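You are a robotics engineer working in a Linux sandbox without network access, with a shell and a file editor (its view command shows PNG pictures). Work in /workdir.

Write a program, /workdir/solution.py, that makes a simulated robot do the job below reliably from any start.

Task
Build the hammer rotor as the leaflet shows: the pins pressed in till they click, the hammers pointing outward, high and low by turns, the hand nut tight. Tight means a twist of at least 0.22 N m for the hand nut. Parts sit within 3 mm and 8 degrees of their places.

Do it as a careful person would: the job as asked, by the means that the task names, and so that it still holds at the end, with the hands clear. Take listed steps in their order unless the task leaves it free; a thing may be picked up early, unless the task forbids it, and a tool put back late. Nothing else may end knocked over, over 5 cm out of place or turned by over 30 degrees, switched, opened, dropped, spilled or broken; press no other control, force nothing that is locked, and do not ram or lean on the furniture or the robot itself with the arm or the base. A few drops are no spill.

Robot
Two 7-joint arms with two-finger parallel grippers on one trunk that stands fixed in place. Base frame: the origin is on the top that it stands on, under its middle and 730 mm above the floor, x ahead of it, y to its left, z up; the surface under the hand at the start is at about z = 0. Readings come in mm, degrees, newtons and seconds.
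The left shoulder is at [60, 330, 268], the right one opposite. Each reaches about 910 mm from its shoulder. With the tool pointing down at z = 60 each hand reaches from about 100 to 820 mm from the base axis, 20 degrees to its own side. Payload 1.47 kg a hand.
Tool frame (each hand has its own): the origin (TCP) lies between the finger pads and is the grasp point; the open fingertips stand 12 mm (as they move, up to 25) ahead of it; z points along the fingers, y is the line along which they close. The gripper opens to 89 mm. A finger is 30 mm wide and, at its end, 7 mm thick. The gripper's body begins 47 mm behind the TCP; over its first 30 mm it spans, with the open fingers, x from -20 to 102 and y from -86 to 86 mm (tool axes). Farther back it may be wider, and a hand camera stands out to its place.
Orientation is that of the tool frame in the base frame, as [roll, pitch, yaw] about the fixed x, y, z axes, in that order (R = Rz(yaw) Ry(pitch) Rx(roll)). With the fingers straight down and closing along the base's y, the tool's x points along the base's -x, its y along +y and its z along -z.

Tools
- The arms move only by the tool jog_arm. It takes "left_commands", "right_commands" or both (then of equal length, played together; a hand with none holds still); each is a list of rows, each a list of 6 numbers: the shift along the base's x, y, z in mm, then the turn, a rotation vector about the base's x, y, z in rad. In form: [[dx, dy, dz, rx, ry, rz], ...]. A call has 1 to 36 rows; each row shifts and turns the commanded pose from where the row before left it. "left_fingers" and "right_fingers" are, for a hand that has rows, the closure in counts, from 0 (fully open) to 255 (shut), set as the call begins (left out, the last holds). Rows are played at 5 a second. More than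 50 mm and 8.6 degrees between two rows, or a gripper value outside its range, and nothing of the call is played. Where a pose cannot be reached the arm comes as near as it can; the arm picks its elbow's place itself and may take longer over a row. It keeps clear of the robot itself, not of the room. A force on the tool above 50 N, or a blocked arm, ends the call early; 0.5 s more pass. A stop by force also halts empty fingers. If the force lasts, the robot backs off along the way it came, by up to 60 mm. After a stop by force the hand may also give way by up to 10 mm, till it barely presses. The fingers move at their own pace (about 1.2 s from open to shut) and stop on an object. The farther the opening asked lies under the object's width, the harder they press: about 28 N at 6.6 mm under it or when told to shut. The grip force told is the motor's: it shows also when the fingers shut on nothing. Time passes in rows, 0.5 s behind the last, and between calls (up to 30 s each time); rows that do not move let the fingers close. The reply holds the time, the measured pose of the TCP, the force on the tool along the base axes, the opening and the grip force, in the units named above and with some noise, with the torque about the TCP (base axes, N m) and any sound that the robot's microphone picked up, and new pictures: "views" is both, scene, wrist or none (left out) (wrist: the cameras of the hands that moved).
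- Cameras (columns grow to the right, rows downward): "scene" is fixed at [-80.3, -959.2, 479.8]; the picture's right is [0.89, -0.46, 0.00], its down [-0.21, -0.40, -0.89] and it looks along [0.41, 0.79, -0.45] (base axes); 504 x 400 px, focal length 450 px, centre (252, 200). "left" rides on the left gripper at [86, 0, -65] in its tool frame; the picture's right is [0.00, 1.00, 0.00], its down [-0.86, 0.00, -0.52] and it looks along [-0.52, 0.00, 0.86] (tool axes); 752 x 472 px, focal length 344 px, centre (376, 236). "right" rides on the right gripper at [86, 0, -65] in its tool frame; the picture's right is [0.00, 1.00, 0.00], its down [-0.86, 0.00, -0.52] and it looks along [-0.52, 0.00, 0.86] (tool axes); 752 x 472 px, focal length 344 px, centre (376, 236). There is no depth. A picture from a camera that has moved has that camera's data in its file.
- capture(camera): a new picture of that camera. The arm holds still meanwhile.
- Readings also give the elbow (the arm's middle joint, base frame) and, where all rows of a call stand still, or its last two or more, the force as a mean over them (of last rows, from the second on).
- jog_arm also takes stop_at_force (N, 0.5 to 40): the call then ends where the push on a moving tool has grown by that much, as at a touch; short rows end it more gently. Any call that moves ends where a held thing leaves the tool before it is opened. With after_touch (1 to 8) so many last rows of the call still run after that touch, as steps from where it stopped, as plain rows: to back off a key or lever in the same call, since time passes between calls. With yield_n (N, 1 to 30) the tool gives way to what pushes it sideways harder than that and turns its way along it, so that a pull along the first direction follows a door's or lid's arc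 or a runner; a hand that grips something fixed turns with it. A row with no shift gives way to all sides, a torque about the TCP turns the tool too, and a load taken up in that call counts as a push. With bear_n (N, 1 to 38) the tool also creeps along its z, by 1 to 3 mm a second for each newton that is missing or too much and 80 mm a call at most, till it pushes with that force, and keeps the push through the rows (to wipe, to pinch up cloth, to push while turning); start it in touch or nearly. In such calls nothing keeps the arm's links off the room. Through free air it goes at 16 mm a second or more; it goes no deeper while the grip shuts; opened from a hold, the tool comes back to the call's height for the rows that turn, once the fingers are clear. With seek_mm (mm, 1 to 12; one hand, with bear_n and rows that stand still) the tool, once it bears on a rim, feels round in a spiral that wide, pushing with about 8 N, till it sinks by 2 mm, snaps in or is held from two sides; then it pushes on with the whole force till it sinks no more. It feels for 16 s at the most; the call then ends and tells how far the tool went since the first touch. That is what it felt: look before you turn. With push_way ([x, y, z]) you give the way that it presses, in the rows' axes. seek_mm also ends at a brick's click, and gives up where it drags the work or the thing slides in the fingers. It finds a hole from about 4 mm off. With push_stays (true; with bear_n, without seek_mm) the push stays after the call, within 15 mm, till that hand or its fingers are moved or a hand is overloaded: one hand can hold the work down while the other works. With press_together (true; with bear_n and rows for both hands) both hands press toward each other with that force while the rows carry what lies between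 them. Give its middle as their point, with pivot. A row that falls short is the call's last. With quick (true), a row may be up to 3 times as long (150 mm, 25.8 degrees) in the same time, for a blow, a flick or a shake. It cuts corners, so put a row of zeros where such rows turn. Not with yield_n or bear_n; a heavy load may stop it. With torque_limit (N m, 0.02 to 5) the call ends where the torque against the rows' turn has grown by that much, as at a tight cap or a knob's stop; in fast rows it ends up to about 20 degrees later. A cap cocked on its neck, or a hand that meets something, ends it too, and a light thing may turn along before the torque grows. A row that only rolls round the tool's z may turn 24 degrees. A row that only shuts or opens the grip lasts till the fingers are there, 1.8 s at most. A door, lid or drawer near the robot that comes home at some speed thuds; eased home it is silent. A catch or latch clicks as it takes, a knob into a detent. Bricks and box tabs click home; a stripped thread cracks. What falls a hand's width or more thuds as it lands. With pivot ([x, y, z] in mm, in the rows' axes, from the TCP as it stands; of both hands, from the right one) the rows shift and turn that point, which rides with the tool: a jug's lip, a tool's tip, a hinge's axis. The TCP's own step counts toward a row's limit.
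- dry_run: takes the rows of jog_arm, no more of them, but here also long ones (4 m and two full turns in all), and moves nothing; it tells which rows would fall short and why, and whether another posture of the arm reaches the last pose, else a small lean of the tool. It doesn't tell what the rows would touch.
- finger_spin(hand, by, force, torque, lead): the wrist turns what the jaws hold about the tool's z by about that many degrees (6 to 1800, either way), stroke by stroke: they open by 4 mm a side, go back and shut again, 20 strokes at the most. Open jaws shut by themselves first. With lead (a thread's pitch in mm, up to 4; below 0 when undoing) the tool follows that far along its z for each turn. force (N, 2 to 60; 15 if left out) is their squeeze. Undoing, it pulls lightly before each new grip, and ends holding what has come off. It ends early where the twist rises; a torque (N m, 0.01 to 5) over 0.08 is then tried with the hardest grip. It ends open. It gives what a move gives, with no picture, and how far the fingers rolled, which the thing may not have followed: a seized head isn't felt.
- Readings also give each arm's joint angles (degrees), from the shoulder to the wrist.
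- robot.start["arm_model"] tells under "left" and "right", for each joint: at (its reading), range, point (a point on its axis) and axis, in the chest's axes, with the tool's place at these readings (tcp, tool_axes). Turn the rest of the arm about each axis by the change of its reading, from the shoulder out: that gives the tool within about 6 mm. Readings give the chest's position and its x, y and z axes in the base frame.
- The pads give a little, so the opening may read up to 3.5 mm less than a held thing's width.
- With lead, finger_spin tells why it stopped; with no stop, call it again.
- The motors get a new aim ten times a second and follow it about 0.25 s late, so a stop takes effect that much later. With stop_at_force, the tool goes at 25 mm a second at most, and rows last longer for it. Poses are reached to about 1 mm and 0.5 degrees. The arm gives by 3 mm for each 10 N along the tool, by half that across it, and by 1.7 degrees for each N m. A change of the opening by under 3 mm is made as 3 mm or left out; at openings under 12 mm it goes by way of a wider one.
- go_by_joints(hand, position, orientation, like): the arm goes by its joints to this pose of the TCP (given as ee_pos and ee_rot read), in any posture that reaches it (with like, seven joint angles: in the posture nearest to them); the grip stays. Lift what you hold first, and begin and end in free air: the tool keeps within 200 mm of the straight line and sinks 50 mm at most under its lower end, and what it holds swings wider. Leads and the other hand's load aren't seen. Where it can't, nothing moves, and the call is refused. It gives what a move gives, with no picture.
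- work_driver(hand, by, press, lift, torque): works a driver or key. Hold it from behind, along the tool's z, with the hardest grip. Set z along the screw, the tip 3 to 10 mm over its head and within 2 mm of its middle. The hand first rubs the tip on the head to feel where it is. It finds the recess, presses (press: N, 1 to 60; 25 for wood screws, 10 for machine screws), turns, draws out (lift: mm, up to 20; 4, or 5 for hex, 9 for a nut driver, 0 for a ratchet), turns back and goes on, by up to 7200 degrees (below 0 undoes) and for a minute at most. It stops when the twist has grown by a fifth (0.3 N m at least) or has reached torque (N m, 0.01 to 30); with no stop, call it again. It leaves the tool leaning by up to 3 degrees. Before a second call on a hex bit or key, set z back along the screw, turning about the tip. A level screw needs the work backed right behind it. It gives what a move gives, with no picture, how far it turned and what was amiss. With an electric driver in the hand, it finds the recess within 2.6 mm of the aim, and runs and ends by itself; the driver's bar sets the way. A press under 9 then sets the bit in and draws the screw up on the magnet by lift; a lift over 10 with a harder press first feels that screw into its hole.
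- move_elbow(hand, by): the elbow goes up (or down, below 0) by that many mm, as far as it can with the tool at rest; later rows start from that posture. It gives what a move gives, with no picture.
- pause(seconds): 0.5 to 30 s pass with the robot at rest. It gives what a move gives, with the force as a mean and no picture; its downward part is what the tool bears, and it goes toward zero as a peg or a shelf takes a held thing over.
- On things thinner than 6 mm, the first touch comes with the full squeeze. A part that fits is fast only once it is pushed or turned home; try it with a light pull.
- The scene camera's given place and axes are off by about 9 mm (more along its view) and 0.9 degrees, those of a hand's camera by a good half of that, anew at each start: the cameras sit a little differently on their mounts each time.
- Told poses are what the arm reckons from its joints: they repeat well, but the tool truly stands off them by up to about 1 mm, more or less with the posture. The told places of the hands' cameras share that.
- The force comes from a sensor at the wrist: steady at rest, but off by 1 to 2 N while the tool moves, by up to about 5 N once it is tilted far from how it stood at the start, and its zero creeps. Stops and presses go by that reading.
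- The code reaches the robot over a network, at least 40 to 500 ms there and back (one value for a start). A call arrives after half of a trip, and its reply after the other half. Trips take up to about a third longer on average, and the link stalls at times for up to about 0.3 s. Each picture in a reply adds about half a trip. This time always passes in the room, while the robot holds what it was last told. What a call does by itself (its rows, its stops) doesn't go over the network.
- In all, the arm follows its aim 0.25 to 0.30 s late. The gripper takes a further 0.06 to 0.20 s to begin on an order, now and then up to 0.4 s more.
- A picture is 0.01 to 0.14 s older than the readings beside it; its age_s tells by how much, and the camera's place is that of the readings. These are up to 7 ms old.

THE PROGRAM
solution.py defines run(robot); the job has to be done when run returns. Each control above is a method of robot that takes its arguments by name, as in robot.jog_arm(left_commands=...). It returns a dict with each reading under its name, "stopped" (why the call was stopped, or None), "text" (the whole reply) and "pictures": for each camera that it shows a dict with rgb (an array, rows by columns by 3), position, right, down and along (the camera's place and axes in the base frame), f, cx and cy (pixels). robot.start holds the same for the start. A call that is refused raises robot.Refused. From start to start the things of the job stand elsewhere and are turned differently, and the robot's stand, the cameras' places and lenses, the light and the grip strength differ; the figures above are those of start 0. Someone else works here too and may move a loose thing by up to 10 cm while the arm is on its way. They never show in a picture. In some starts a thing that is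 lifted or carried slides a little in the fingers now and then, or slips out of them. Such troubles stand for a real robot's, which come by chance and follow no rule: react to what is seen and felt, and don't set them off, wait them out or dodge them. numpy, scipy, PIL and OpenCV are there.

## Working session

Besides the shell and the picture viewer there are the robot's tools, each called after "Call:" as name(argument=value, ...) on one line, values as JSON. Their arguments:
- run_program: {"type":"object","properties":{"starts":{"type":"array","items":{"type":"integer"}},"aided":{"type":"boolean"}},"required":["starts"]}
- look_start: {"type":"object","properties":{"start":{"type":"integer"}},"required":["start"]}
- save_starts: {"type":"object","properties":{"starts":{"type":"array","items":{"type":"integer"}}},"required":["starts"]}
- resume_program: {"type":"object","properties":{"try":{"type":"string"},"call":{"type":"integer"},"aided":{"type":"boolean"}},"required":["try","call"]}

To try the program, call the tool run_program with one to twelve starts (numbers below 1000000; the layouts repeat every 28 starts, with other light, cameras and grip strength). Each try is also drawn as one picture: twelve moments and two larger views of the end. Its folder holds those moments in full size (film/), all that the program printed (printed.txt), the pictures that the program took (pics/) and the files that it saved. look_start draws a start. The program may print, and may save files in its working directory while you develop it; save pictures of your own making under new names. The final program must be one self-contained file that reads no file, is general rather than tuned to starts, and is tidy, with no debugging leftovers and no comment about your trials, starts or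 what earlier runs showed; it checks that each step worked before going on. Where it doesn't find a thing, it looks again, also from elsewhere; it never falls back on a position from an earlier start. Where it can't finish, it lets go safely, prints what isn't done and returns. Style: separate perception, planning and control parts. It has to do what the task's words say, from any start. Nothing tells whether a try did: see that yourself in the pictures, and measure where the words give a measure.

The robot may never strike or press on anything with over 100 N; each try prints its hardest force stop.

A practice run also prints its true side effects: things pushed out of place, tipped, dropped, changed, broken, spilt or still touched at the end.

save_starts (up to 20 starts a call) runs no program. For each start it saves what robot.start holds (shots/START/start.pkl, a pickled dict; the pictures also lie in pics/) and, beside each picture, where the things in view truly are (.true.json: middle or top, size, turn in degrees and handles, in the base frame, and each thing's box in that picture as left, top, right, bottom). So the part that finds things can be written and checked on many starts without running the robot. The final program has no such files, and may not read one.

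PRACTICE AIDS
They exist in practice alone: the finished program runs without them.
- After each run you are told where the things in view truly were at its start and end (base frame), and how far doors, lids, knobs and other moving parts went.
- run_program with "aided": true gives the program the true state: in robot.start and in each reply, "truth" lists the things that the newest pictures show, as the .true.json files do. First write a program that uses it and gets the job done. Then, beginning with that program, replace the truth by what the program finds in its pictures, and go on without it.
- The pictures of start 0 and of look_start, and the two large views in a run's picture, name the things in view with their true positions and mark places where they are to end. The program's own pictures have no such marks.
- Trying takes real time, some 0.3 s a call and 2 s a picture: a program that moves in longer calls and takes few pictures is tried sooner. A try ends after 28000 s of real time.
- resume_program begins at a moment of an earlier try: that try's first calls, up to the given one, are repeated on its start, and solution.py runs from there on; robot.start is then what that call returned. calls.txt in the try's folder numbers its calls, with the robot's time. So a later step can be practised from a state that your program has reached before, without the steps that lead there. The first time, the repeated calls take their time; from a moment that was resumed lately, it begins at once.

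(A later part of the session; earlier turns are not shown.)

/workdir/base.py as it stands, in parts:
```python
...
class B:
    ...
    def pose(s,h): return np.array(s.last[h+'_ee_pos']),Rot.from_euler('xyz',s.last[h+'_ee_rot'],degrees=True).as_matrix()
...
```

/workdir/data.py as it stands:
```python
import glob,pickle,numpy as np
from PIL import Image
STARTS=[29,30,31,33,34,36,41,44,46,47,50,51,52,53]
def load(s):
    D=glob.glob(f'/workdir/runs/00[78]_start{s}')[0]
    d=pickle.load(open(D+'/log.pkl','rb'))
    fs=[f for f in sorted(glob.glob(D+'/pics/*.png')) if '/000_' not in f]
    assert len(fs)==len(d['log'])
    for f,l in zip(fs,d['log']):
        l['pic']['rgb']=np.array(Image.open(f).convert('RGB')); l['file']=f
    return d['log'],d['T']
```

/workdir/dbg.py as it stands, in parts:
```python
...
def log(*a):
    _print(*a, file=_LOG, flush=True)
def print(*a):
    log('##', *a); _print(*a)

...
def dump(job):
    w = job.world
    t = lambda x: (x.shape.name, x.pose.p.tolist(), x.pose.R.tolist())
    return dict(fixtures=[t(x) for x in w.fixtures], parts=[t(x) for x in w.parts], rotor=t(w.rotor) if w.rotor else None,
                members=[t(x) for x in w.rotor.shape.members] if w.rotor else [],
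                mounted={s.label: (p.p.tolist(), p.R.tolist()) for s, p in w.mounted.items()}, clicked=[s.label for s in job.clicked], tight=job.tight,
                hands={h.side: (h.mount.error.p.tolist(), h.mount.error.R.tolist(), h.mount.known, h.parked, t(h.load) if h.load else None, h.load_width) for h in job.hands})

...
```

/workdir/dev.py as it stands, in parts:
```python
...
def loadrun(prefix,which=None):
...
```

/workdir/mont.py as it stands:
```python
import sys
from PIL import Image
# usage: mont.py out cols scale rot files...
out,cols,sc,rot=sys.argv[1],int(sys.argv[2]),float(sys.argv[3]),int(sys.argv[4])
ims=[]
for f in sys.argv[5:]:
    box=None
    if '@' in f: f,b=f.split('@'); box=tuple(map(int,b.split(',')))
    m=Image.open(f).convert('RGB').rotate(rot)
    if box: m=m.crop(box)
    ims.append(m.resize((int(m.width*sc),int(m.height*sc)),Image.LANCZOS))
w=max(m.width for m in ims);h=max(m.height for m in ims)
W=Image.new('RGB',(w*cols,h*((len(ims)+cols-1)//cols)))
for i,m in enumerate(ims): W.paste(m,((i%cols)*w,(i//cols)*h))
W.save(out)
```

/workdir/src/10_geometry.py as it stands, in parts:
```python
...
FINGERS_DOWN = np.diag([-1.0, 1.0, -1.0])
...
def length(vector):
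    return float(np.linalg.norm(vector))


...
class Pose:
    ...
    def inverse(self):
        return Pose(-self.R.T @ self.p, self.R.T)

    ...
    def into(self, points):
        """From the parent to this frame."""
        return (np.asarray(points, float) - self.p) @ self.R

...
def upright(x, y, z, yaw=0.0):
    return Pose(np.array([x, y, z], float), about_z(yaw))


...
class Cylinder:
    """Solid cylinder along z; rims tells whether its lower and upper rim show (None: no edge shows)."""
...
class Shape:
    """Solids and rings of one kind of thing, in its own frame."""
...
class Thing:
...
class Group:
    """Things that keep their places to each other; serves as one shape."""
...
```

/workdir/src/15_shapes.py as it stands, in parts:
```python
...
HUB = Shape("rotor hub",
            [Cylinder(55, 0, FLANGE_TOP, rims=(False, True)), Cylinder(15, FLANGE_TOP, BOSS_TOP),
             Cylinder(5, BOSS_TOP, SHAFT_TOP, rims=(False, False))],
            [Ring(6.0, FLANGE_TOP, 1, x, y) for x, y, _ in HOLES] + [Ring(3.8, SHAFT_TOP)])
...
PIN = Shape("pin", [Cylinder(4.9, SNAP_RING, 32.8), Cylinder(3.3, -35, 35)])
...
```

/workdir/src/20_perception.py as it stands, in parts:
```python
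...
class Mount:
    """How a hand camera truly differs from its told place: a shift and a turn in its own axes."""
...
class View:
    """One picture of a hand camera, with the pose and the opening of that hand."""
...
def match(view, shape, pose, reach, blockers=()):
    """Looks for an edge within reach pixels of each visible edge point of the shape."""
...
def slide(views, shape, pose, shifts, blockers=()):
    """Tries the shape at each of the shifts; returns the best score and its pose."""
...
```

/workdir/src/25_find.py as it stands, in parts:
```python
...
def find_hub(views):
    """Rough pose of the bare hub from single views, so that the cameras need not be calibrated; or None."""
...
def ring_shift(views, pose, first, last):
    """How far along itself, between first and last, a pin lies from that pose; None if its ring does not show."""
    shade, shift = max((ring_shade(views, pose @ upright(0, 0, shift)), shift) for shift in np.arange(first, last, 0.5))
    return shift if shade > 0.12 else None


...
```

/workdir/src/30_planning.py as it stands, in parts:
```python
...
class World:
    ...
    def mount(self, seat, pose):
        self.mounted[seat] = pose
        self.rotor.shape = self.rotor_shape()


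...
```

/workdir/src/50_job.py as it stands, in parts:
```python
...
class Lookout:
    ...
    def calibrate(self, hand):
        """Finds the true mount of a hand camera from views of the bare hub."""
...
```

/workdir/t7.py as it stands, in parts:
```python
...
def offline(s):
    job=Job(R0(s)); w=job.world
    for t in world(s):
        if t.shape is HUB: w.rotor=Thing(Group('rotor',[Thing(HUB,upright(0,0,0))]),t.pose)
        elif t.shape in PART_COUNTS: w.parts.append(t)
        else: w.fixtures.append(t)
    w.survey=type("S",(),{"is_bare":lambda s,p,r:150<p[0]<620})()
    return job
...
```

View /workdir/runs/037_start347/film.png

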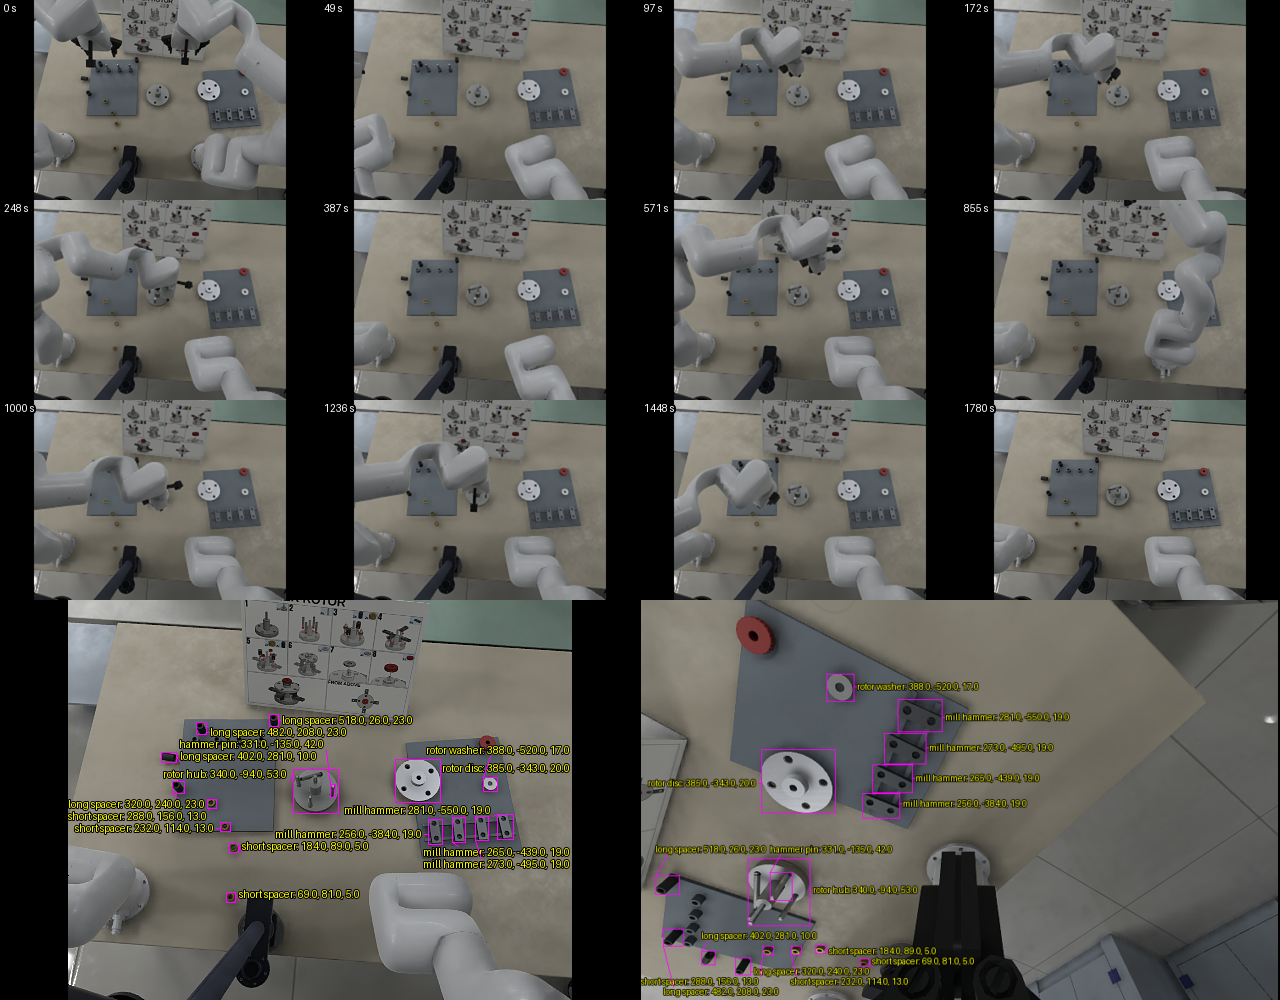

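```bash
cd /workdir && K=keep/037_start347; python3 mont.py v/a.png 3 1.5 0 $K/168_left.png@226,130,526,430 $K/171_left.png@226,130,526,430 $K/178_left.png@226,130,526,430 $K/189_left.png@226,130,526,430 $K/192_left.png@226,86,526,386 $K/195_left.png@226,86,526,386 $K/199_left.png@226,86,526,386 $K/202_left.png@226,86,526,386 $K/205_left.png@226,86,526,386; awk '$2>225 && $2<290' runs/037_start347/calls.txt | tr '\n' ';'; for n in 171 178 189; do python3 -c "
import json;j=json.load(open('$K/${n}_left.json'));print(j)" | cut -c1-400; done
```

```text
126 227.9 s jog_arm;127 228.8 s jog_arm;128 233.0 s jog_arm;129 234.5 s jog_arm;130 235.9 s jog_arm;131 236.1 s dry_run;132 239.4 s jog_arm;133 240.2 s jog_arm;134 244.9 s jog_arm;135 246.8 s jog_arm;136 247.9 s jog_arm;137 250.2 s jog_arm;138 251.9 s jog_arm;139 253.5 s jog_arm;140 254.4 s jog_arm;141 254.8 s dry_run;142 257.5 s jog_arm;143 258.3 s jog_arm;144 262.6 s jog_arm;145 264.0 s jog_arm;146 265.5 s jog_arm;147 265.8 s dry_run;148 268.8 s jog_arm;149 269.6 s jog_arm;150 274.2 s jog_arm;151 275.9 s jog_arm;152 278.0 s jog_arm;153 283.1 s jog_arm;154 288.1 s jog_arm;{'position': [545.1, 136.0, 204.6], 'right': [-0.3627, -0.9309, 0.0425], 'down': [-0.7549, 0.3202, 0.5725], 'along': [-0.5466, 0.1756, -0.8188], 'f': 343.7, 'cx': 376.0, 'cy': 236.0, 'age_s': 0.067}
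{'position': [453.5, -149.8, 254.8], 'right': [-0.5423, -0.8402, -0.0044], 'down': [-0.7218, 0.4632, 0.5142], 'along': [-0.43, 0.2821, -0.8576], 'f': 343.7, 'cx': 376.0, 'cy': 236.0, 'age_s': 0.078}
{'position': [453.5, -150.3, 194.8], 'right': [-0.5441, -0.839, -0.0036], 'down': [-0.7187, 0.4638, 0.5181], 'along': [-0.4329, 0.2845, -0.8553], 'f': 343.7, 'cx': 376.0, 'cy': 236.0, 'age_s': 0.085}
```

View /workdir/v/a.png

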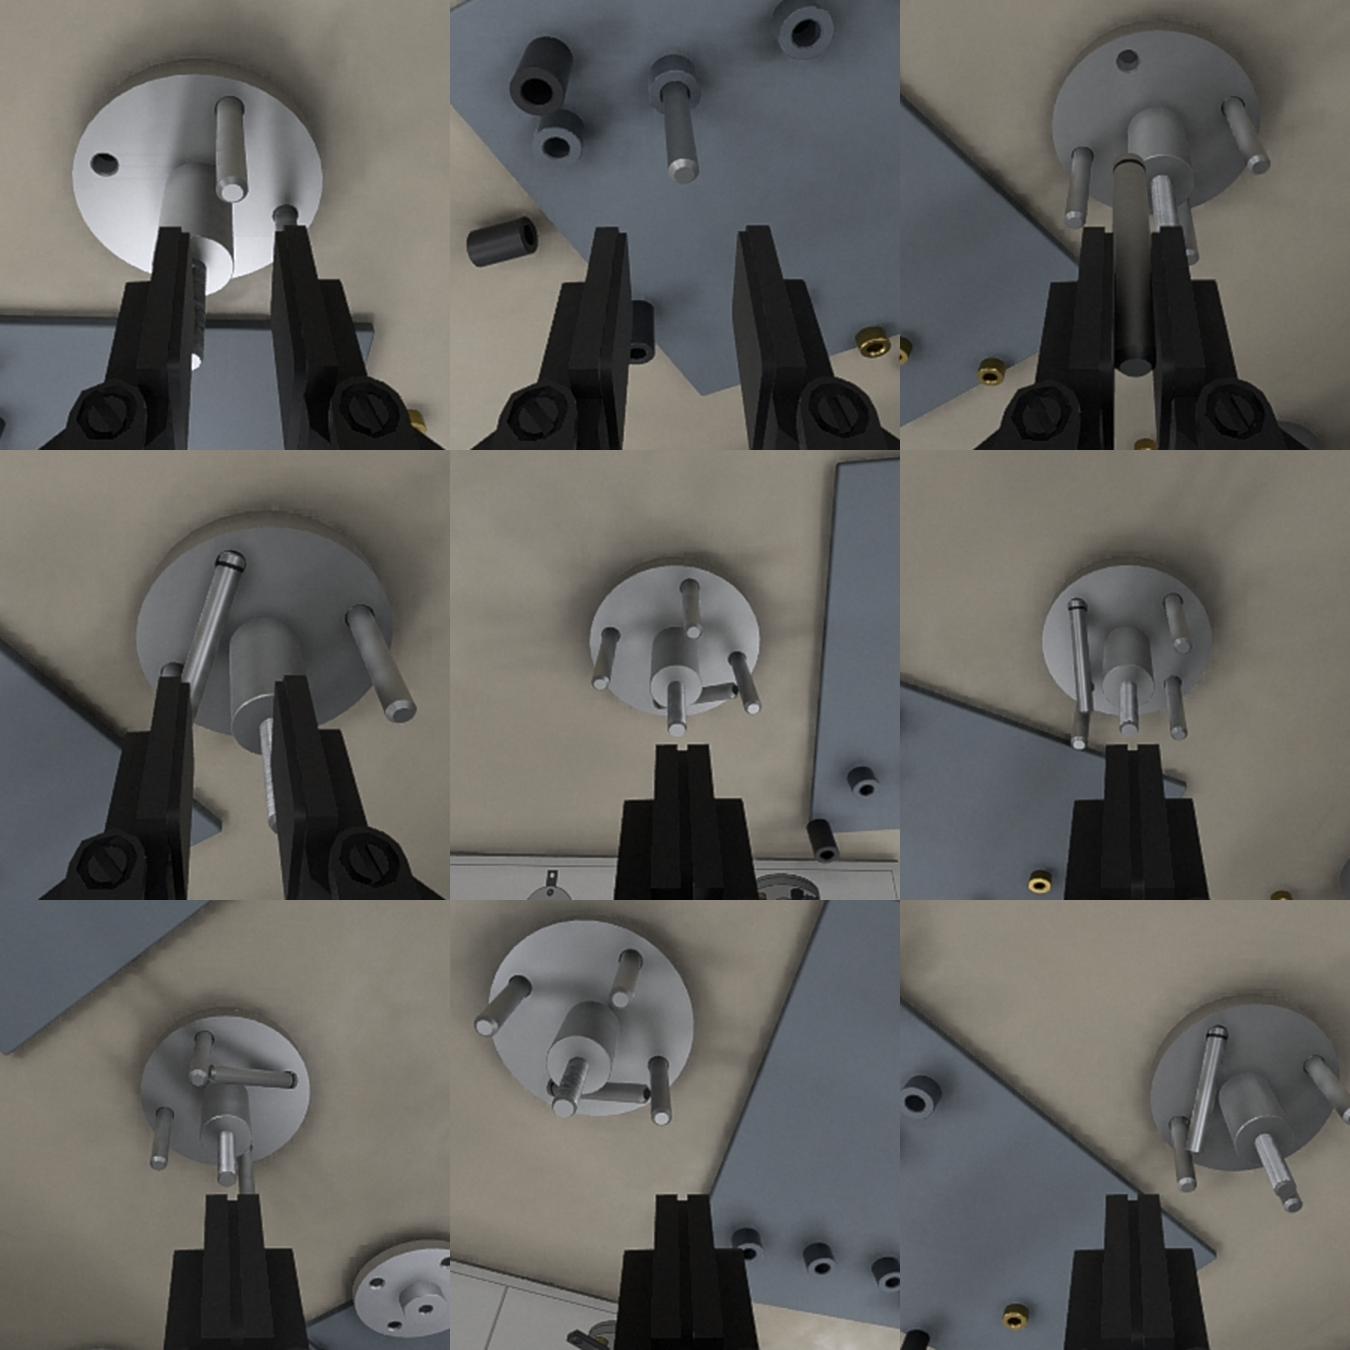

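Call:
save_starts(starts=[347,336,339,340,341,342])

```text
shots/347: start.pkl, pics/000_scene.true.json, pics/000_right.true.json, pics/000_left.true.json
shots/336: start.pkl, pics/000_scene.true.json, pics/000_right.true.json, pics/000_left.true.json
shots/339: start.pkl, pics/000_scene.true.json, pics/000_right.true.json, pics/000_left.true.json
shots/340: start.pkl, pics/000_scene.true.json, pics/000_right.true.json, pics/000_left.true.json
shots/341: start.pkl, pics/000_scene.true.json, pics/000_right.true.json, pics/000_left.true.json
shots/342: start.pkl, pics/000_scene.true.json, pics/000_right.true.json, pics/000_left.true.json
```

```bash
cd /workdir && K=keep/037_start347; python3 mont.py v/a.png 4 2.2 0 $K/123_left.png@306,140,456,400 $K/141_left.png@306,140,456,400 $K/160_left.png@306,140,456,400 $K/178_left.png@306,140,456,400; sed -n '/^def reach_in/,/^def screwed/p' src/40_control.py; awk '$1>153 && $1<162' runs/037_start347/calls.txt | tr '\n' ';'
```

```text
def reach_in(hand, tool):
    """Feels its way to a tool pose with the fingers open."""
    if hand.feel_to(tool, 6):
        if length(hand.pose.p - tool.p) > 2.5:
            raise Mishap("the fingers met something on their way in")
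        hand.move(hand.aim.raised(FLOOR_ROOM))


def close_on(hand, width):
    """Closes the fingers on a thing of that width."""
    opening = hand.opening
    hand.set_opening(0)
    if not width - 3.5 < (found := hand.opening) < width + 2:
        hand.set_opening(opening)
        raise Mishap(f"the fingers closed to {found:.0f} mm instead of {width:.0f} mm")


def release(hand, back):
    """Opens the fingers a little and draws them back along the tool by so far."""
    hand.load = None
    hand.set_opening(max(hand.opening, hand.load_width) + 10)
    hand.move(drawn_back(hand.aim, back), 15)


def back_off(hand):
    """Lets go of anything but a load, and lifts the hand clear of the work."""
    if hand.grips and not hand.load:
        hand.set_opening(hand.opening + 10)
    if hand.pose.p[2] < (height := overhead(hand_shape(hand.opening, hand.load), hand.pose)):
        hand.feel_to(hand.aim.at_height(height), 15, 25)


def touch_down(hand, tool, force):
    """Lowers the load to a tool pose until it touches, the last bit gently; a spacer slides that bit by itself."""
    if hand.holds(SHORT, LONG):
        hand.feel_to(tool.raised(1.5), force, 12)
    elif hand.above(tool) < 4 or not hand.feel_to(tool.raised(3), force, 12):
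        hand.feel_to(tool.raised(-6), force, 6)


def peck(hand, tool, entry):
    """Tries the places round a tool pose, one by one, until the load passes the entry so far above it."""
    for shift in circle(2.5, 6)[0]:
        hand.move(hand.aim.at_height(tool.p[2] + entry + 4))
        hand.move(tool.shifted(shift).raised(entry + 4))
        touch_down(hand, tool.shifted(shift), 5)
        if not hand.load or hand.heard_click or hand.above(tool) < entry - 3:
            return


def lower_onto(hand, tool, entry, enough, aside=0.0):
    """Lowers the load past an entry so far above, and aside of, the tool pose.

    Returns whether it has clicked or rests near enough to that pose.
    """
    def sticks_above(height):
        return hand.load and not hand.heard_click and hand.above(tool) > height

    hand.heard_click = False
    may_pivot = tool.tilt > 30 or hand.holds(SHORT, LONG, WASHER)
    if hand.feel_to(tool.shifted(aside).raised(entry + 5), 6, 25) and sticks_above(entry + 8):
        return False
    if sticks_above(0):
        touch_down(hand, tool, 5 if may_pivot else 7)
    if may_pivot and sticks_above(max(enough, entry - 4)):
        peck(hand, tool, entry)
    elif sticks_above(min(enough, 2.5)):
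        touch_down(hand, tool, 10)
        if sticks_above(max(enough, entry - 4)):
            hand.play([hand.aim] * 2, bear_n=8, seek_mm=4, push_way=[0, 0, -1])
    if sticks_above(enough) and hand.above(tool) < entry - 3:
        touch_down(hand, hand.aim.at_height(tool.p[2]), 9)
    return hand.heard_click or (hand.above(tool) < enough and bool(hand.stopped or hand.above(tool) > -4.5))


def twist_in(hand, centre, ends, forces):
    """Bears on a pin with each force until it clicks; turning it to and fro keeps it from jamming."""
    turns = [0, 0, *ends, 0]
    angles = [0, 0] + [angle for a, b in zip(turns, turns[1:])
                       for angle in np.linspace(a, b, int(abs(b - a) / 5) + 2)[1:]]
    for force in forces:
        if not hand.heard_click:
            hand.play([turned(hand.aim, centre, angle) for angle in angles], bear_n=force, push_way=[0, 0, -1])


def screwed(tool, angle):
154 288.1 s jog_arm;155 293.1 s jog_arm;156 294.6 s jog_arm;157 296.0 s jog_arm;158 296.9 s jog_arm;159 297.2 s dry_run;160 301.8 s jog_arm;161 302.6 s jog_arm;
```

View /workdir/v/a.png

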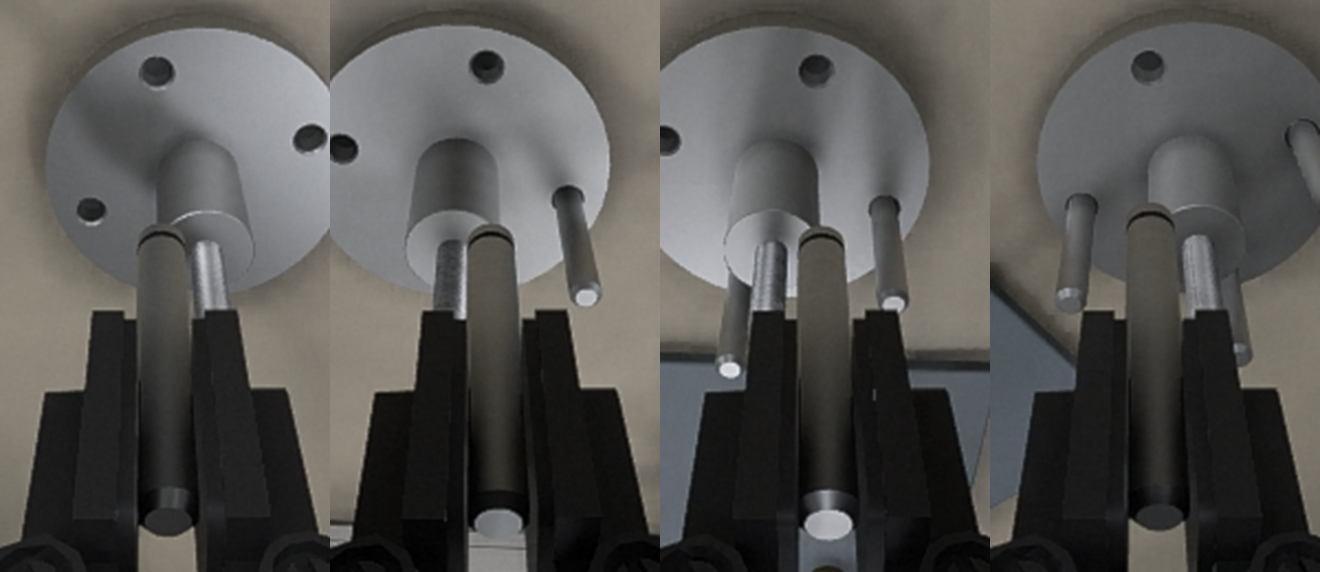

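```bash
cd /workdir && grep -n "PIN" src/15_shapes.py; sed -n '/^class Rod\|^class Tube\|^class Cylinder/,/^class Box/p' src/10_geometry.py | head -70; sed -n '/^def agreement/,/^def slide/p' src/20_perception.py; cat p7.py
```

```text
5:PIN_CIRCLE = 42.0
13:HOLES = [PIN_CIRCLE * level(90 * k) for k in range(4)]
22:SPINDLE = Shape("spindle", HUB.solids[1:])
23:PIN = Shape("pin", [Cylinder(4.9, SNAP_RING, 32.8), Cylinder(3.3, -35, 35)])
24:PIN_HEAD = Shape("pin head", [Cylinder(4.9, 20, 32.8, rims=(False, True)), Cylinder(3.3, 30, 35, rims=(False, True))])
33:PART_COUNTS = {DISC: 1, HAMMER: 4, WASHER: 1, NUT: 1, PIN: 4, SHORT: 4, LONG: 4}
34:ONE_WAY_UP = (PIN, DISC, NUT)
class Cylinder:
    """Solid cylinder along z; rims tells whether its lower and upper rim show (None: no edge shows)."""

    def __init__(self, radius, z0, z1, x=0.0, y=0.0, rims=(True, True)):
        self.radius, self.z0, self.z1, self.rims = radius, z0, z1, rims
        self.foot = np.array([x, y, 0.0])
        self.rim = circle(radius, int(12 + 1.6 * radius))
        self.heights = np.linspace(z0, z1, int((z1 - z0) / 2.5) + 2)[1:-1, None] * UP

    def widened(self, margin):
        return Cylinder(self.radius + margin, self.z0, self.z1, *self.foot[:2])

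    def edges(self, eye):
        """Yields (points, tangents) of the edges that face the eye."""
        if self.rims is None:
            return
        points, normal, tangent = self.rim
        offset = eye - self.foot
        facing = normal @ offset > self.radius
        for shown, z, cap in zip(self.rims, (self.z0, self.z1), (eye[2] < self.z0, eye[2] > self.z1)):
            if shown:
                keep = facing | cap
                yield points[keep] + self.foot + z * UP, tangent[keep]
        distance = math.hypot(offset[0], offset[1])
        if distance > 1.5 * self.radius:
            spread = math.degrees(math.acos(self.radius / distance))
            for side in (-spread, spread):
                line = self.foot + self.radius * level(heading(offset) + side) + self.heights
                yield line, np.broadcast_to(UP, line.shape)

    def hides(self, points, eye, slack=0.5):
        start, step = points - self.foot, eye - points
        a = step[:, 0] ** 2 + step[:, 1] ** 2 + 1e-9
        b = start[:, 0] * step[:, 0] + start[:, 1] * step[:, 1]
        c = start[:, 0] ** 2 + start[:, 1] ** 2 - (self.radius - slack) ** 2
        root = np.sqrt(np.maximum(b * b - a * c, 0))
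        enter, leave = slab_span(start[:, 2], step[:, 2], self.z0 + slack, self.z1 - slack)
        return np.maximum(np.maximum(enter, (-b - root) / a), 0) < np.minimum(np.minimum(leave, (root - b) / a), 1)

    def distance(self, points):
        radial = np.hypot(points[..., 0] - self.foot[0], points[..., 1] - self.foot[1]) - self.radius
        axial = np.maximum(self.z0 - points[..., 2], points[..., 2] - self.z1)
        return np.hypot(np.maximum(radial, 0), np.maximum(axial, 0)) + np.minimum(np.maximum(radial, axial), 0)

    def surface(self):
        heights = np.linspace(self.z0, self.z1, int((self.z1 - self.z0) / 12) + 2)
        return np.vstack([self.rim[0][::3] + self.foot + z * UP for z in heights])


class Block:
    """Solid box between two corners."""

    def __init__(self, low, high):
        self.low, self.high = np.array(low, float), np.array(high, float)
        self.lines = []
        for along in range(3):
            across = [k for k in range(3) if k != along]
            count = min(int((self.high[along] - self.low[along]) / 2.5), 60)
            for sides in itertools.product((0, 1), repeat=2):
                line = np.zeros((count + 2, 3))
                line[:, along] = np.linspace(self.low[along], self.high[along], count + 2)
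                for k, side in zip(across, sides):
                    line[:, k] = self.high[k] if side else self.low[k]
                self.lines.append((along, across, sides, line))

    def widened(self, margin):
        return Block(self.low - [margin, margin, 0], self.high + [margin, margin, 0])

    def edges(self, eye):
        """Yields the level edges that face the eye; upright ones are short and rounded."""
def agreement(view, pixels, normals):
    """From -1 to 1: how well the picture's edges at those pixels run across those normals."""
    double = np.stack([normals[:, 0] ** 2 - normals[:, 1] ** 2, 2 * normals[:, 0] * normals[:, 1]], 1)
    return ((sample(view.direction, pixels) - 128) * (double / 127).astype(np.float32)).sum(-1)


@dataclass
class Matches:
    """Edge points of a shape and where one view shows them."""
    view: View
    local: np.ndarray
    normals: np.ndarray
    found: np.ndarray
    weights: np.ndarray

    def misses(self, pose):
        return ((self.view.project(pose.out(self.local)) - self.found) * self.normals).sum(1)


def match(view, shape, pose, reach, blockers=()):
    """Looks for an edge within reach pixels of each visible edge point of the shape."""
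    local, pixels, normals = view.outline(shape, pose, blockers)
    if len(local) < 6:
        return None
    offsets = np.arange(-reach - 1, reach + 1.01, 0.5)
    profile = sample(view.tones, pixels[:, None] + offsets[:, None] * normals[:, None])
    slope = np.linalg.norm(profile[:, 2:] - profile[:, :-2], axis=2)
    left, middle, right, offsets = slope[:, :-2], slope[:, 1:-1], slope[:, 2:], offsets[2:-2]
    aligned = np.maximum(agreement(view, pixels + offsets[:, None, None] * normals, normals).T, 0)
    merit = ((middle >= left) & (middle > right)) * np.sqrt(middle) * aligned * np.exp(-(offsets / reach) ** 2)
    best = (np.arange(len(local)), merit.argmax(1))
    bend = np.minimum(left[best] - 2 * middle[best] + right[best], -1e-9)
    offset = offsets[best[1]] + np.clip(0.25 * (left[best] - right[best]) / bend, -0.3, 0.3)
    return Matches(view, local, normals, pixels + offset[:, None] * normals, aligned[best] * (merit[best] > 0))


def solve(misses, weights, start, scale, rounds=3):
    """Robust Gauss-Newton fit; the unknowns are scaled to a prior of mean 0 and spread 1."""
    x = np.array(start, float)
    for _ in range(rounds):
        miss = misses(x)
        slopes = np.stack([(misses(x + step) - miss) / 1e-3 for step in 1e-3 * np.eye(len(x))], 1)
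        trust = weights / (1 + (miss / scale) ** 2) ** 2
        x -= np.linalg.solve(slopes.T @ (slopes * trust[:, None]) + np.eye(len(x)), slopes.T @ (trust * miss) + x)
    return x


def freedom(shift=(0, 0, 0), tilt=(0, 0, 0), axes=np.eye(3)):
    """The ways in which a fit may move a shape: the spreads along and about the given axes."""
    basis = np.kron(np.eye(2), axes) * np.concatenate([shift, np.radians(tilt)])
    return basis[:, np.any(basis != 0, axis=0)]


@dataclass
class Fit:
    pose: Pose
    quality: float = 0.0
    points: int = 0


def judge(views, shape, pose, blockers=()):
    """Quality, from 0 to 1, with which the views show the shape at that pose."""
    matches = [m for view in views if (m := match(view, shape, pose, 2.0, blockers))]
    if not matches:
        return Fit(pose)
    hits = np.concatenate([m.weights * np.exp(-0.5 * (m.misses(pose) / 0.9) ** 2) for m in matches])
    return Fit(pose, float(hits.mean()), len(hits))


def refine(views, shape, start, basis, blockers=(), reaches=(4, 2.5, 1.5)):
    """Moves the shape, as far as the basis allows, until its edges lie on those in the views."""
    x = np.zeros(basis.shape[1])
    for reach in reaches:
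        matches = [m for view in views if (m := match(view, shape, start.twisted(basis @ x), reach, blockers))]
        if not matches:
            return Fit(start)

        def misses(x, matches=matches):
            pose = start.twisted(basis @ x)
            return np.concatenate([m.misses(pose) for m in matches])

        x = solve(misses, np.concatenate([m.weights for m in matches]), x, 0.8 * reach)
    return judge(views, shape, start.twisted(basis @ x), blockers)


def grid(radius, step, first=(1, 0, 0), second=(0, 1, 0)):
    """Shifts that fill a disc in the plane of two directions."""
    ticks = step * np.arange(-int(radius / step), int(radius / step) + 1)
    a, b = (part.ravel() for part in np.meshgrid(ticks, ticks))
    keep = np.hypot(a, b) <= radius
    return np.outer(a[keep], first) + np.outer(b[keep], second)


def slide(views, shape, pose, shifts, blockers=()):
def main(job):
    import random
    rnd = random.Random(int(abs(job.hands[0].pose.p.sum() * 10) + job.hands[0].robot.start['pictures']['scene']['rgb'][::40, ::40].sum()))
    take = Job.take; ri = reach_in; up = [0]
    def tk(self, hand, part, grasp):
        up[0] = rnd.choice([0, rnd.uniform(4, 14), rnd.uniform(14, 22)]) * (part.shape is PIN and part.pose.tilt < 10)
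        log('## shallow', round(up[0], 1))
        return take(self, hand, part, grasp)
    Job.take = tk
    globals()['reach_in'] = lambda hand, tool: ri(hand, tool.raised(up[0]))
    try:
        job.persist("first look", job.lookout.get_bearings)
        for seat in job.seats[:8]:
            job.persist(seat.label, job.fill, seat)
    except Mishap as m:
        print(m)
```

```bash
cd /workdir && cat > fin.py <<'E'
from dev import *
import json,os
cam=lambda j: Pose(np.array(j['position'],float),Rotation.from_matrix(np.array([j['right'],j['down'],j['along']],float).T).as_matrix())
class Final:
    """Views of a final-build run (needs shots/START/start.pkl), with the mounts calibrated offline."""
    def __init__(s,run):
        s.run=run; st=pickle.load(open(f'shots/{run.split("start")[1]}/start.pkl','rb')); s.start=st
        s.inv={h:cam(st['pictures'][h]).inverse()@Pose(np.array(st[h+'_ee_pos']),Rotation.from_euler('xyz',st[h+'_ee_rot'],degrees=True).as_matrix()) for h in('left','right')}
        s.M={h:Mount() for h in s.inv}
        s.files={int(os.path.basename(f).split('_')[0]):f for f in glob.glob(f'keep/{run}/*.png') if '/000_' not in f}; s.ns=sorted(s.files)
        V=[s.view(n) for n in s.ns[:27]]; s.hub=find_hub(V[:16])
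        for h in s.M: s.hub=calibrate([v for v in V[16:26] if v.side==h],s.hub) or s.hub
    def view(s,n,opening=0):
        f=s.files[n]; j=json.load(open(f[:-3]+'json')); h=f.split('_')[-1][:-4]
        j['rgb']=np.array(Image.open(f).convert('RGB')); v=View(j,s.M[h],cam(j)@s.inv[h],opening); v.rgb=j['rgb']; v.side=h; return v
E
cat > t59.py <<'E'
from fin import *
import re
out=[]
for D in sorted(d for p in ('027','028','032','034','035') for d in glob.glob(f'runs/{p}_*')):
    run=os.path.basename(D)
    if not os.path.exists(D+'/rec.pkl') or not glob.glob(f'keep/{run}/*.png'): continue
    R=pickle.load(open(D+'/rec.pkl','rb'))['rec']
    ns=[r['n'] for r in R if r['tag']=='view' and (l:=r['state']['hands'][r['side']][4]) and l[0]=='pin']
    sh={}; cur=0
    for l in open(D+'/log.txt'):
        if m:=re.match(r'## shallow (\S+)',l): cur=float(m[1])
        elif m:=re.match(r'(\d+) t',l): sh[int(m[1])]=cur
    for n,v in loadrun(run,ns).items():
        if length((v.load.pose.p-v.rotor.pose.p)[:2])<60: out.append((run,n,sh.get(n,0),v))
F=Final('037_start347')
for n in (123,141,160,178):
    v=F.view(n,9.5); v.load=Thing(PIN,v.tool@Pose(np.array([0,0,32.04]),FINGERS_DOWN)); v.rotor=Thing(Group('rotor',[Thing(HUB,upright(0,0,0))]),F.hub); out.append(('037_347',n,0,v))
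data=[dict(run=r,n=n,shallow=s,pic=dict(position=v.told.p,right=v.told.R[:,0],down=v.told.R[:,1],along=v.told.R[:,2],f=v.focal,cx=v.centre[0]+.5,cy=v.centre[1]+.5,rgb=v.rgb),err=(v.mount.error.p,v.mount.error.R),tool=(v.tool.p,v.tool.R),opening=v.opening,load=(v.load.pose.p,v.load.pose.R),hub=(v.rotor.pose.p,v.rotor.pose.R)) for r,n,s,v in out]
pickle.dump(data,open('v/heldpins.pkl','wb')); print(len(data))
E
python3 t59.py
cat > t60.py <<'E'
from dev import *
def held():
    for d in pickle.load(open('v/heldpins.pkl','rb')):
        m=Mount(); m.error=Pose(*d['err']); m.known=True
        v=View(d['pic'],m,Pose(*d['tool']),d['opening']); v.rgb=d['pic']['rgb']; v.load=Thing(PIN,Pose(*d['load'])); v.hub=Thing(Group('rotor',[Thing(HUB,upright(0,0,0))]),Pose(*d['hub']))
        yield d,v
if __name__=='__main__':
  CAP=Shape('cap',[Cylinder(4.9,31,32.8,rims=(False,True)),Cylinder(3.3,33,35,rims=(False,True))])
  k=0
  for d,v in held():
    st=v.load.pose; ring=ring_shift([v],st,-27,14)
    shifts=np.array([a*st.R[:,2]+b*v.tool.R[:,1] for a in np.arange(-27,14,0.3) for b in np.arange(-1.2,1.3,0.3)])
    sc,p=slide([v],CAP,st,shifts); h=st.into(p.p)[2]
    far=np.abs(shifts@st.R[:,2]-h)>4; sc2,_=slide([v],CAP,st,shifts[far])
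    print('%s %d T%d true %.0f ring %s head %.1f q%.2f/%.2f'%(d['run'][-3:],d['n'],v.tool.tilt,-d['shallow'],ring,h,sc,sc2),end='\n' if k%3==2 else ' | '); k+=1
E
python3 t60.py
```

```text
155
282 116 T0 true 0 ring -18.5 head -18.6 q0.52/0.27 | 292 101 T0 true -13 ring -2.0 head -0.3 q0.38/0.21 | 292 116 T0 true -6 ring -1.0 head 0.3 q0.35/0.20
292 133 T0 true -13 ring -0.5 head 0.3 q0.43/0.29 | 292 148 T0 true -19 ring -2.0 head -0.3 q0.48/0.20 | 293 101 T0 true -4 ring -2.0 head 0.0 q0.29/0.17
293 117 T0 true -5 ring -1.0 head 0.3 q0.46/0.39 | 293 132 T0 true -21 ring 0.0 head -0.3 q0.50/0.31 | 293 147 T0 true -7 ring -2.0 head 0.0 q0.51/0.19
294 101 T0 true -16 ring -0.5 head 0.0 q0.39/0.20 | 294 116 T0 true -15 ring 1.5 head 1.2 q0.45/0.25 | 294 131 T0 true -4 ring 0.0 head 0.0 q0.40/0.36
294 146 T0 true -0 ring -1.5 head -0.6 q0.43/0.23 | 295 98 T0 true -10 ring -2.5 head 0.0 q0.34/0.18 | 295 113 T0 true -18 ring -0.5 head 0.0 q0.57/0.25
295 131 T0 true -5 ring -0.5 head 0.0 q0.37/0.28 | 295 146 T0 true -7 ring -1.0 head 0.0 q0.45/0.28 | 296 98 T0 true -12 ring -0.5 head 0.3 q0.35/0.30
296 113 T0 true -10 ring -0.5 head 0.0 q0.37/0.22 | 296 129 T0 true -0 ring 1.0 head 0.6 q0.44/0.15 | 296 145 T0 true -5 ring -0.5 head 0.3 q0.34/0.20
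297 101 T0 true -0 ring -1.0 head -0.3 q0.41/0.22 | 297 116 T0 true -0 ring -2.5 head -0.6 q0.45/0.21 | 297 131 T0 true -18 ring -1.0 head -0.3 q0.52/0.18
297 146 T0 true -21 ring -2.5 head -0.3 q0.46/0.24 | 298 101 T0 true -16 ring -1.5 head 0.0 q0.45/0.20 | 298 116 T0 true -20 ring -1.0 head 0.0 q0.51/0.29
298 131 T0 true -11 ring -1.5 head 0.0 q0.47/0.24 | 298 146 T0 true -8 ring -1.0 head -0.3 q0.42/0.28 | 299 101 T0 true -11 ring -1.0 head -0.6 q0.41/0.25
299 116 T0 true -0 ring -1.5 head 0.0 q0.35/0.13 | 299 131 T0 true -21 ring 0.0 head -0.3 q0.45/0.25 | 299 146 T0 true -13 ring -0.5 head 0.0 q0.54/0.23
300 101 T0 true 0 ring -0.5 head 0.0 q0.26/0.18 | 300 197 T0 true 0 ring -0.5 head 0.6 q0.35/0.16 | 300 202 T0 true 0 ring 0.0 head 0.3 q0.36/0.16
300 207 T0 true 0 ring 0.0 head 0.3 q0.38/0.15 | 300 297 T0 true 0 ring -1.0 head 0.0 q0.31/0.15 | 300 302 T0 true 0 ring -1.5 head 0.0 q0.31/0.13
300 307 T0 true 0 ring -0.5 head 0.0 q0.34/0.13 | 300 397 T0 true 0 ring 0.0 head 0.3 q0.31/0.14 | 300 402 T0 true 0 ring -1.0 head 0.0 q0.31/0.14
300 407 T0 true 0 ring -0.5 head 0.0 q0.30/0.16 | 300 497 T0 true 0 ring -0.5 head 0.0 q0.39/0.14 | 300 502 T0 true 0 ring -1.0 head 0.3 q0.34/0.13
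300 507 T0 true 0 ring -1.5 head 0.0 q0.35/0.13 | 300 597 T0 true 0 ring -1.0 head 0.0 q0.28/0.13 | 300 602 T0 true 0 ring -0.5 head 0.3 q0.27/0.14
300 607 T0 true 0 ring -0.5 head 0.0 q0.31/0.13 | 300 697 T0 true 0 ring -1.5 head -0.3 q0.32/0.14 | 300 702 T0 true 0 ring -0.5 head 0.3 q0.31/0.12
300 707 T0 true 0 ring -1.0 head 0.3 q0.31/0.14 | 300 801 T0 true 0 ring -2.5 head -0.3 q0.57/0.21 | 300 1079 T49 true 0 ring -1.0 head 0.3 q0.41/0.19
301 100 T0 true 0 ring -2.0 head -0.9 q0.40/0.22 | 301 116 T0 true 0 ring -0.5 head -0.3 q0.27/0.14 | 301 132 T0 true 0 ring -0.5 head 0.3 q0.39/0.29
301 149 T0 true 0 ring -2.0 head -0.3 q0.37/0.17 | 302 101 T0 true 0 ring -1.0 head 0.0 q0.38/0.18 | 302 116 T0 true 0 ring -1.0 head -0.6 q0.38/0.23
302 134 T0 true 0 ring -2.0 head -1.2 q0.30/0.09 | 302 150 T0 true 0 ring -1.5 head -0.3 q0.39/0.20 | 303 176 T0 true 0 ring -1.5 head -0.9 q0.39/0.19
303 192 T0 true 0 ring 0.5 head 0.0 q0.30/0.14 | 303 207 T0 true 0 ring 0.0 head 3.3 q0.32/0.22 | 303 224 T0 true 0 ring 0.0 head 0.0 q0.35/0.15
304 98 T0 true 0 ring 0.0 head 0.0 q0.37/0.22 | 304 117 T0 true 0 ring 0.0 head -0.3 q0.41/0.34 | 304 133 T0 true 0 ring -2.0 head -0.3 q0.33/0.25
304 149 T0 true 0 ring -1.5 head -0.6 q0.42/0.16 | 305 98 T0 true 0 ring 0.0 head 0.3 q0.55/0.19 | 305 114 T0 true 0 ring 0.5 head 0.6 q0.34/0.24
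305 130 T0 true 0 ring -1.5 head -0.6 q0.37/0.23 | 305 224 T0 true 0 ring 0.0 head 0.3 q0.33/0.31 | 306 97 T0 true 0 ring -1.5 head 0.0 q0.43/0.21
306 116 T0 true 0 ring 0.0 head 0.0 q0.43/0.31 | 306 132 T0 true 0 ring -1.0 head 0.0 q0.31/0.09 | 306 148 T0 true 0 ring -1.0 head -0.3 q0.40/0.31
307 98 T0 true 0 ring -0.5 head 0.3 q0.34/0.17 | 307 117 T0 true 0 ring 0.5 head 0.6 q0.37/0.10 | 307 134 T0 true 0 ring -1.5 head -0.3 q0.33/0.17
307 151 T0 true 0 ring -0.5 head 0.0 q0.35/0.23 | 308 98 T0 true 0 ring -2.0 head -0.6 q0.31/0.27 | 308 114 T0 true 0 ring 0.0 head -0.3 q0.44/0.25
308 133 T0 true 0 ring 0.0 head 0.6 q0.45/0.29 | 308 150 T0 true 0 ring -1.0 head 0.3 q0.31/0.26 | 309 101 T0 true 0 ring -0.5 head 0.3 q0.35/0.23
309 117 T0 true 0 ring -6.5 head 0.0 q0.34/0.24 | 309 133 T0 true 0 ring -2.0 head -0.6 q0.41/0.24 | 309 149 T0 true 0 ring -2.0 head -0.3 q0.45/0.24
310 98 T0 true 0 ring 0.0 head 0.3 q0.38/0.18 | 310 117 T0 true 0 ring -1.0 head -0.3 q0.35/0.25 | 310 133 T0 true 0 ring -1.0 head -0.6 q0.49/0.19
310 148 T0 true 0 ring -1.5 head -0.6 q0.34/0.23 | 311 101 T0 true 0 ring 0.0 head 0.3 q0.31/0.26 | 311 117 T0 true 0 ring -0.5 head 0.0 q0.46/0.17
311 133 T0 true 0 ring -0.5 head 0.0 q0.35/0.22 | 311 240 T0 true 0 ring -0.5 head -3.9 q0.28/0.22 | 313 99 T0 true 0 ring -1.5 head -0.3 q0.40/0.27
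313 115 T0 true 0 ring 0.0 head 0.3 q0.35/0.26 | 313 132 T0 true 0 ring 0.0 head 0.3 q0.36/0.20 | 313 148 T0 true 0 ring -1.0 head 0.0 q0.54/0.18
324 179 T50 true 0 ring -1.5 head -0.3 q0.41/0.37 | 324 195 T0 true 0 ring -1.5 head -0.3 q0.34/0.15 | 324 211 T0 true 0 ring -1.0 head 0.3 q0.50/0.15
324 227 T0 true 0 ring -1.0 head -0.3 q0.41/0.14 | 325 185 T0 true 0 ring -1.5 head 0.3 q0.33/0.24 | 325 204 T0 true 0 ring -1.5 head 0.0 q0.37/0.20
325 349 T0 true 0 ring -1.0 head 0.0 q0.52/0.20 | 325 1129 T49 true 0 ring 0.0 head -0.3 q0.30/0.08 | 326 101 T0 true 0 ring -1.5 head 0.0 q0.42/0.18
326 197 T0 true 0 ring -2.0 head -0.9 q0.34/0.15 | 326 212 T0 true 0 ring -0.5 head 0.0 q0.40/0.18 | 326 308 T50 true 0 ring 0.0 head 0.6 q0.31/0.23
327 312 T0 true 0 ring -2.5 head -0.3 q0.38/0.25 | 327 328 T0 true 0 ring -2.5 head -0.9 q0.40/0.22 | 327 346 T49 true 0 ring 0.0 head 0.9 q0.32/-0.01
327 404 T0 true 0 ring -1.5 head -0.3 q0.39/0.21 | 328 150 T0 true 0 ring -0.5 head 0.0 q0.32/0.25 | 328 166 T0 true 0 ring -2.0 head -0.3 q0.31/0.21
328 262 T0 true 0 ring -2.5 head -1.2 q0.52/0.19 | 328 296 T50 true 0 ring 0.0 head 0.3 q0.35/0.17 | 329 100 T0 true 0 ring -1.0 head -0.3 q0.45/0.37
329 116 T0 true 0 ring -1.0 head 7.8 q0.29/0.27 | 329 134 T0 true 0 ring 0.0 head 0.6 q0.41/0.20 | 329 151 T0 true 0 ring -0.5 head 0.0 q0.39/0.23
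330 182 T0 true 0 ring -2.0 head -0.3 q0.41/0.21 | 330 200 T0 true 0 ring -1.5 head 0.0 q0.38/0.30 | 330 216 T0 true 0 ring -0.5 head -0.6 q0.34/0.15
330 344 T49 true 0 ring -0.5 head 0.0 q0.29/0.03 | 330 451 T50 true 0 ring 0.5 head 0.3 q0.30/0.04 | 331 177 T0 true 0 ring -1.0 head -0.3 q0.39/0.23
331 273 T0 true 0 ring -1.5 head -0.6 q0.33/0.17 | 331 289 T0 true 0 ring 0.0 head 0.3 q0.35/0.15 | 331 318 T49 true 0 ring 0.0 head -0.6 q0.38/0.13
332 98 T0 true 0 ring -0.5 head 0.3 q0.32/0.24 | 332 117 T0 true 0 ring -5.0 head 0.0 q0.39/0.35 | 332 133 T0 true 0 ring 0.0 head -0.3 q0.39/0.30
332 148 T0 true 0 ring -1.0 head 0.0 q0.32/0.29 | 333 230 T50 true 0 ring -0.5 head -0.6 q0.40/0.22 | 333 247 T0 true 0 ring -1.0 head -0.6 q0.44/0.25
333 263 T0 true 0 ring -1.5 head -0.3 q0.41/0.32 | 333 280 T0 true 0 ring -1.0 head 0.3 q0.36/0.27 | 334 98 T0 true 0 ring -0.5 head 0.3 q0.35/0.19
334 198 T0 true 0 ring -0.5 head 0.0 q0.38/0.30 | 334 375 T50 true 0 ring 0.0 head 9.0 q0.41/0.35 | 334 404 T50 true 0 ring 1.0 head 0.9 q0.25/0.18
335 98 T0 true 0 ring -1.5 head -0.3 q0.35/0.22 | 335 118 T0 true 0 ring -2.0 head -1.5 q0.46/0.16 | 335 134 T0 true 0 ring 0.0 head -0.3 q0.38/0.27
335 151 T0 true 0 ring -1.5 head 0.0 q0.42/0.18 | 347 123 T0 true 0 ring 0.0 head 1.2 q0.39/0.21 | 347 141 T0 true 0 ring 1.0 head 1.5 q0.36/0.23
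347 160 T0 true 0 ring 1.0 head 1.5 q0.47/0.37 | 347 178 T0 true 0 ring -7.0 head 0.3 q0.36/0.19 | 
```

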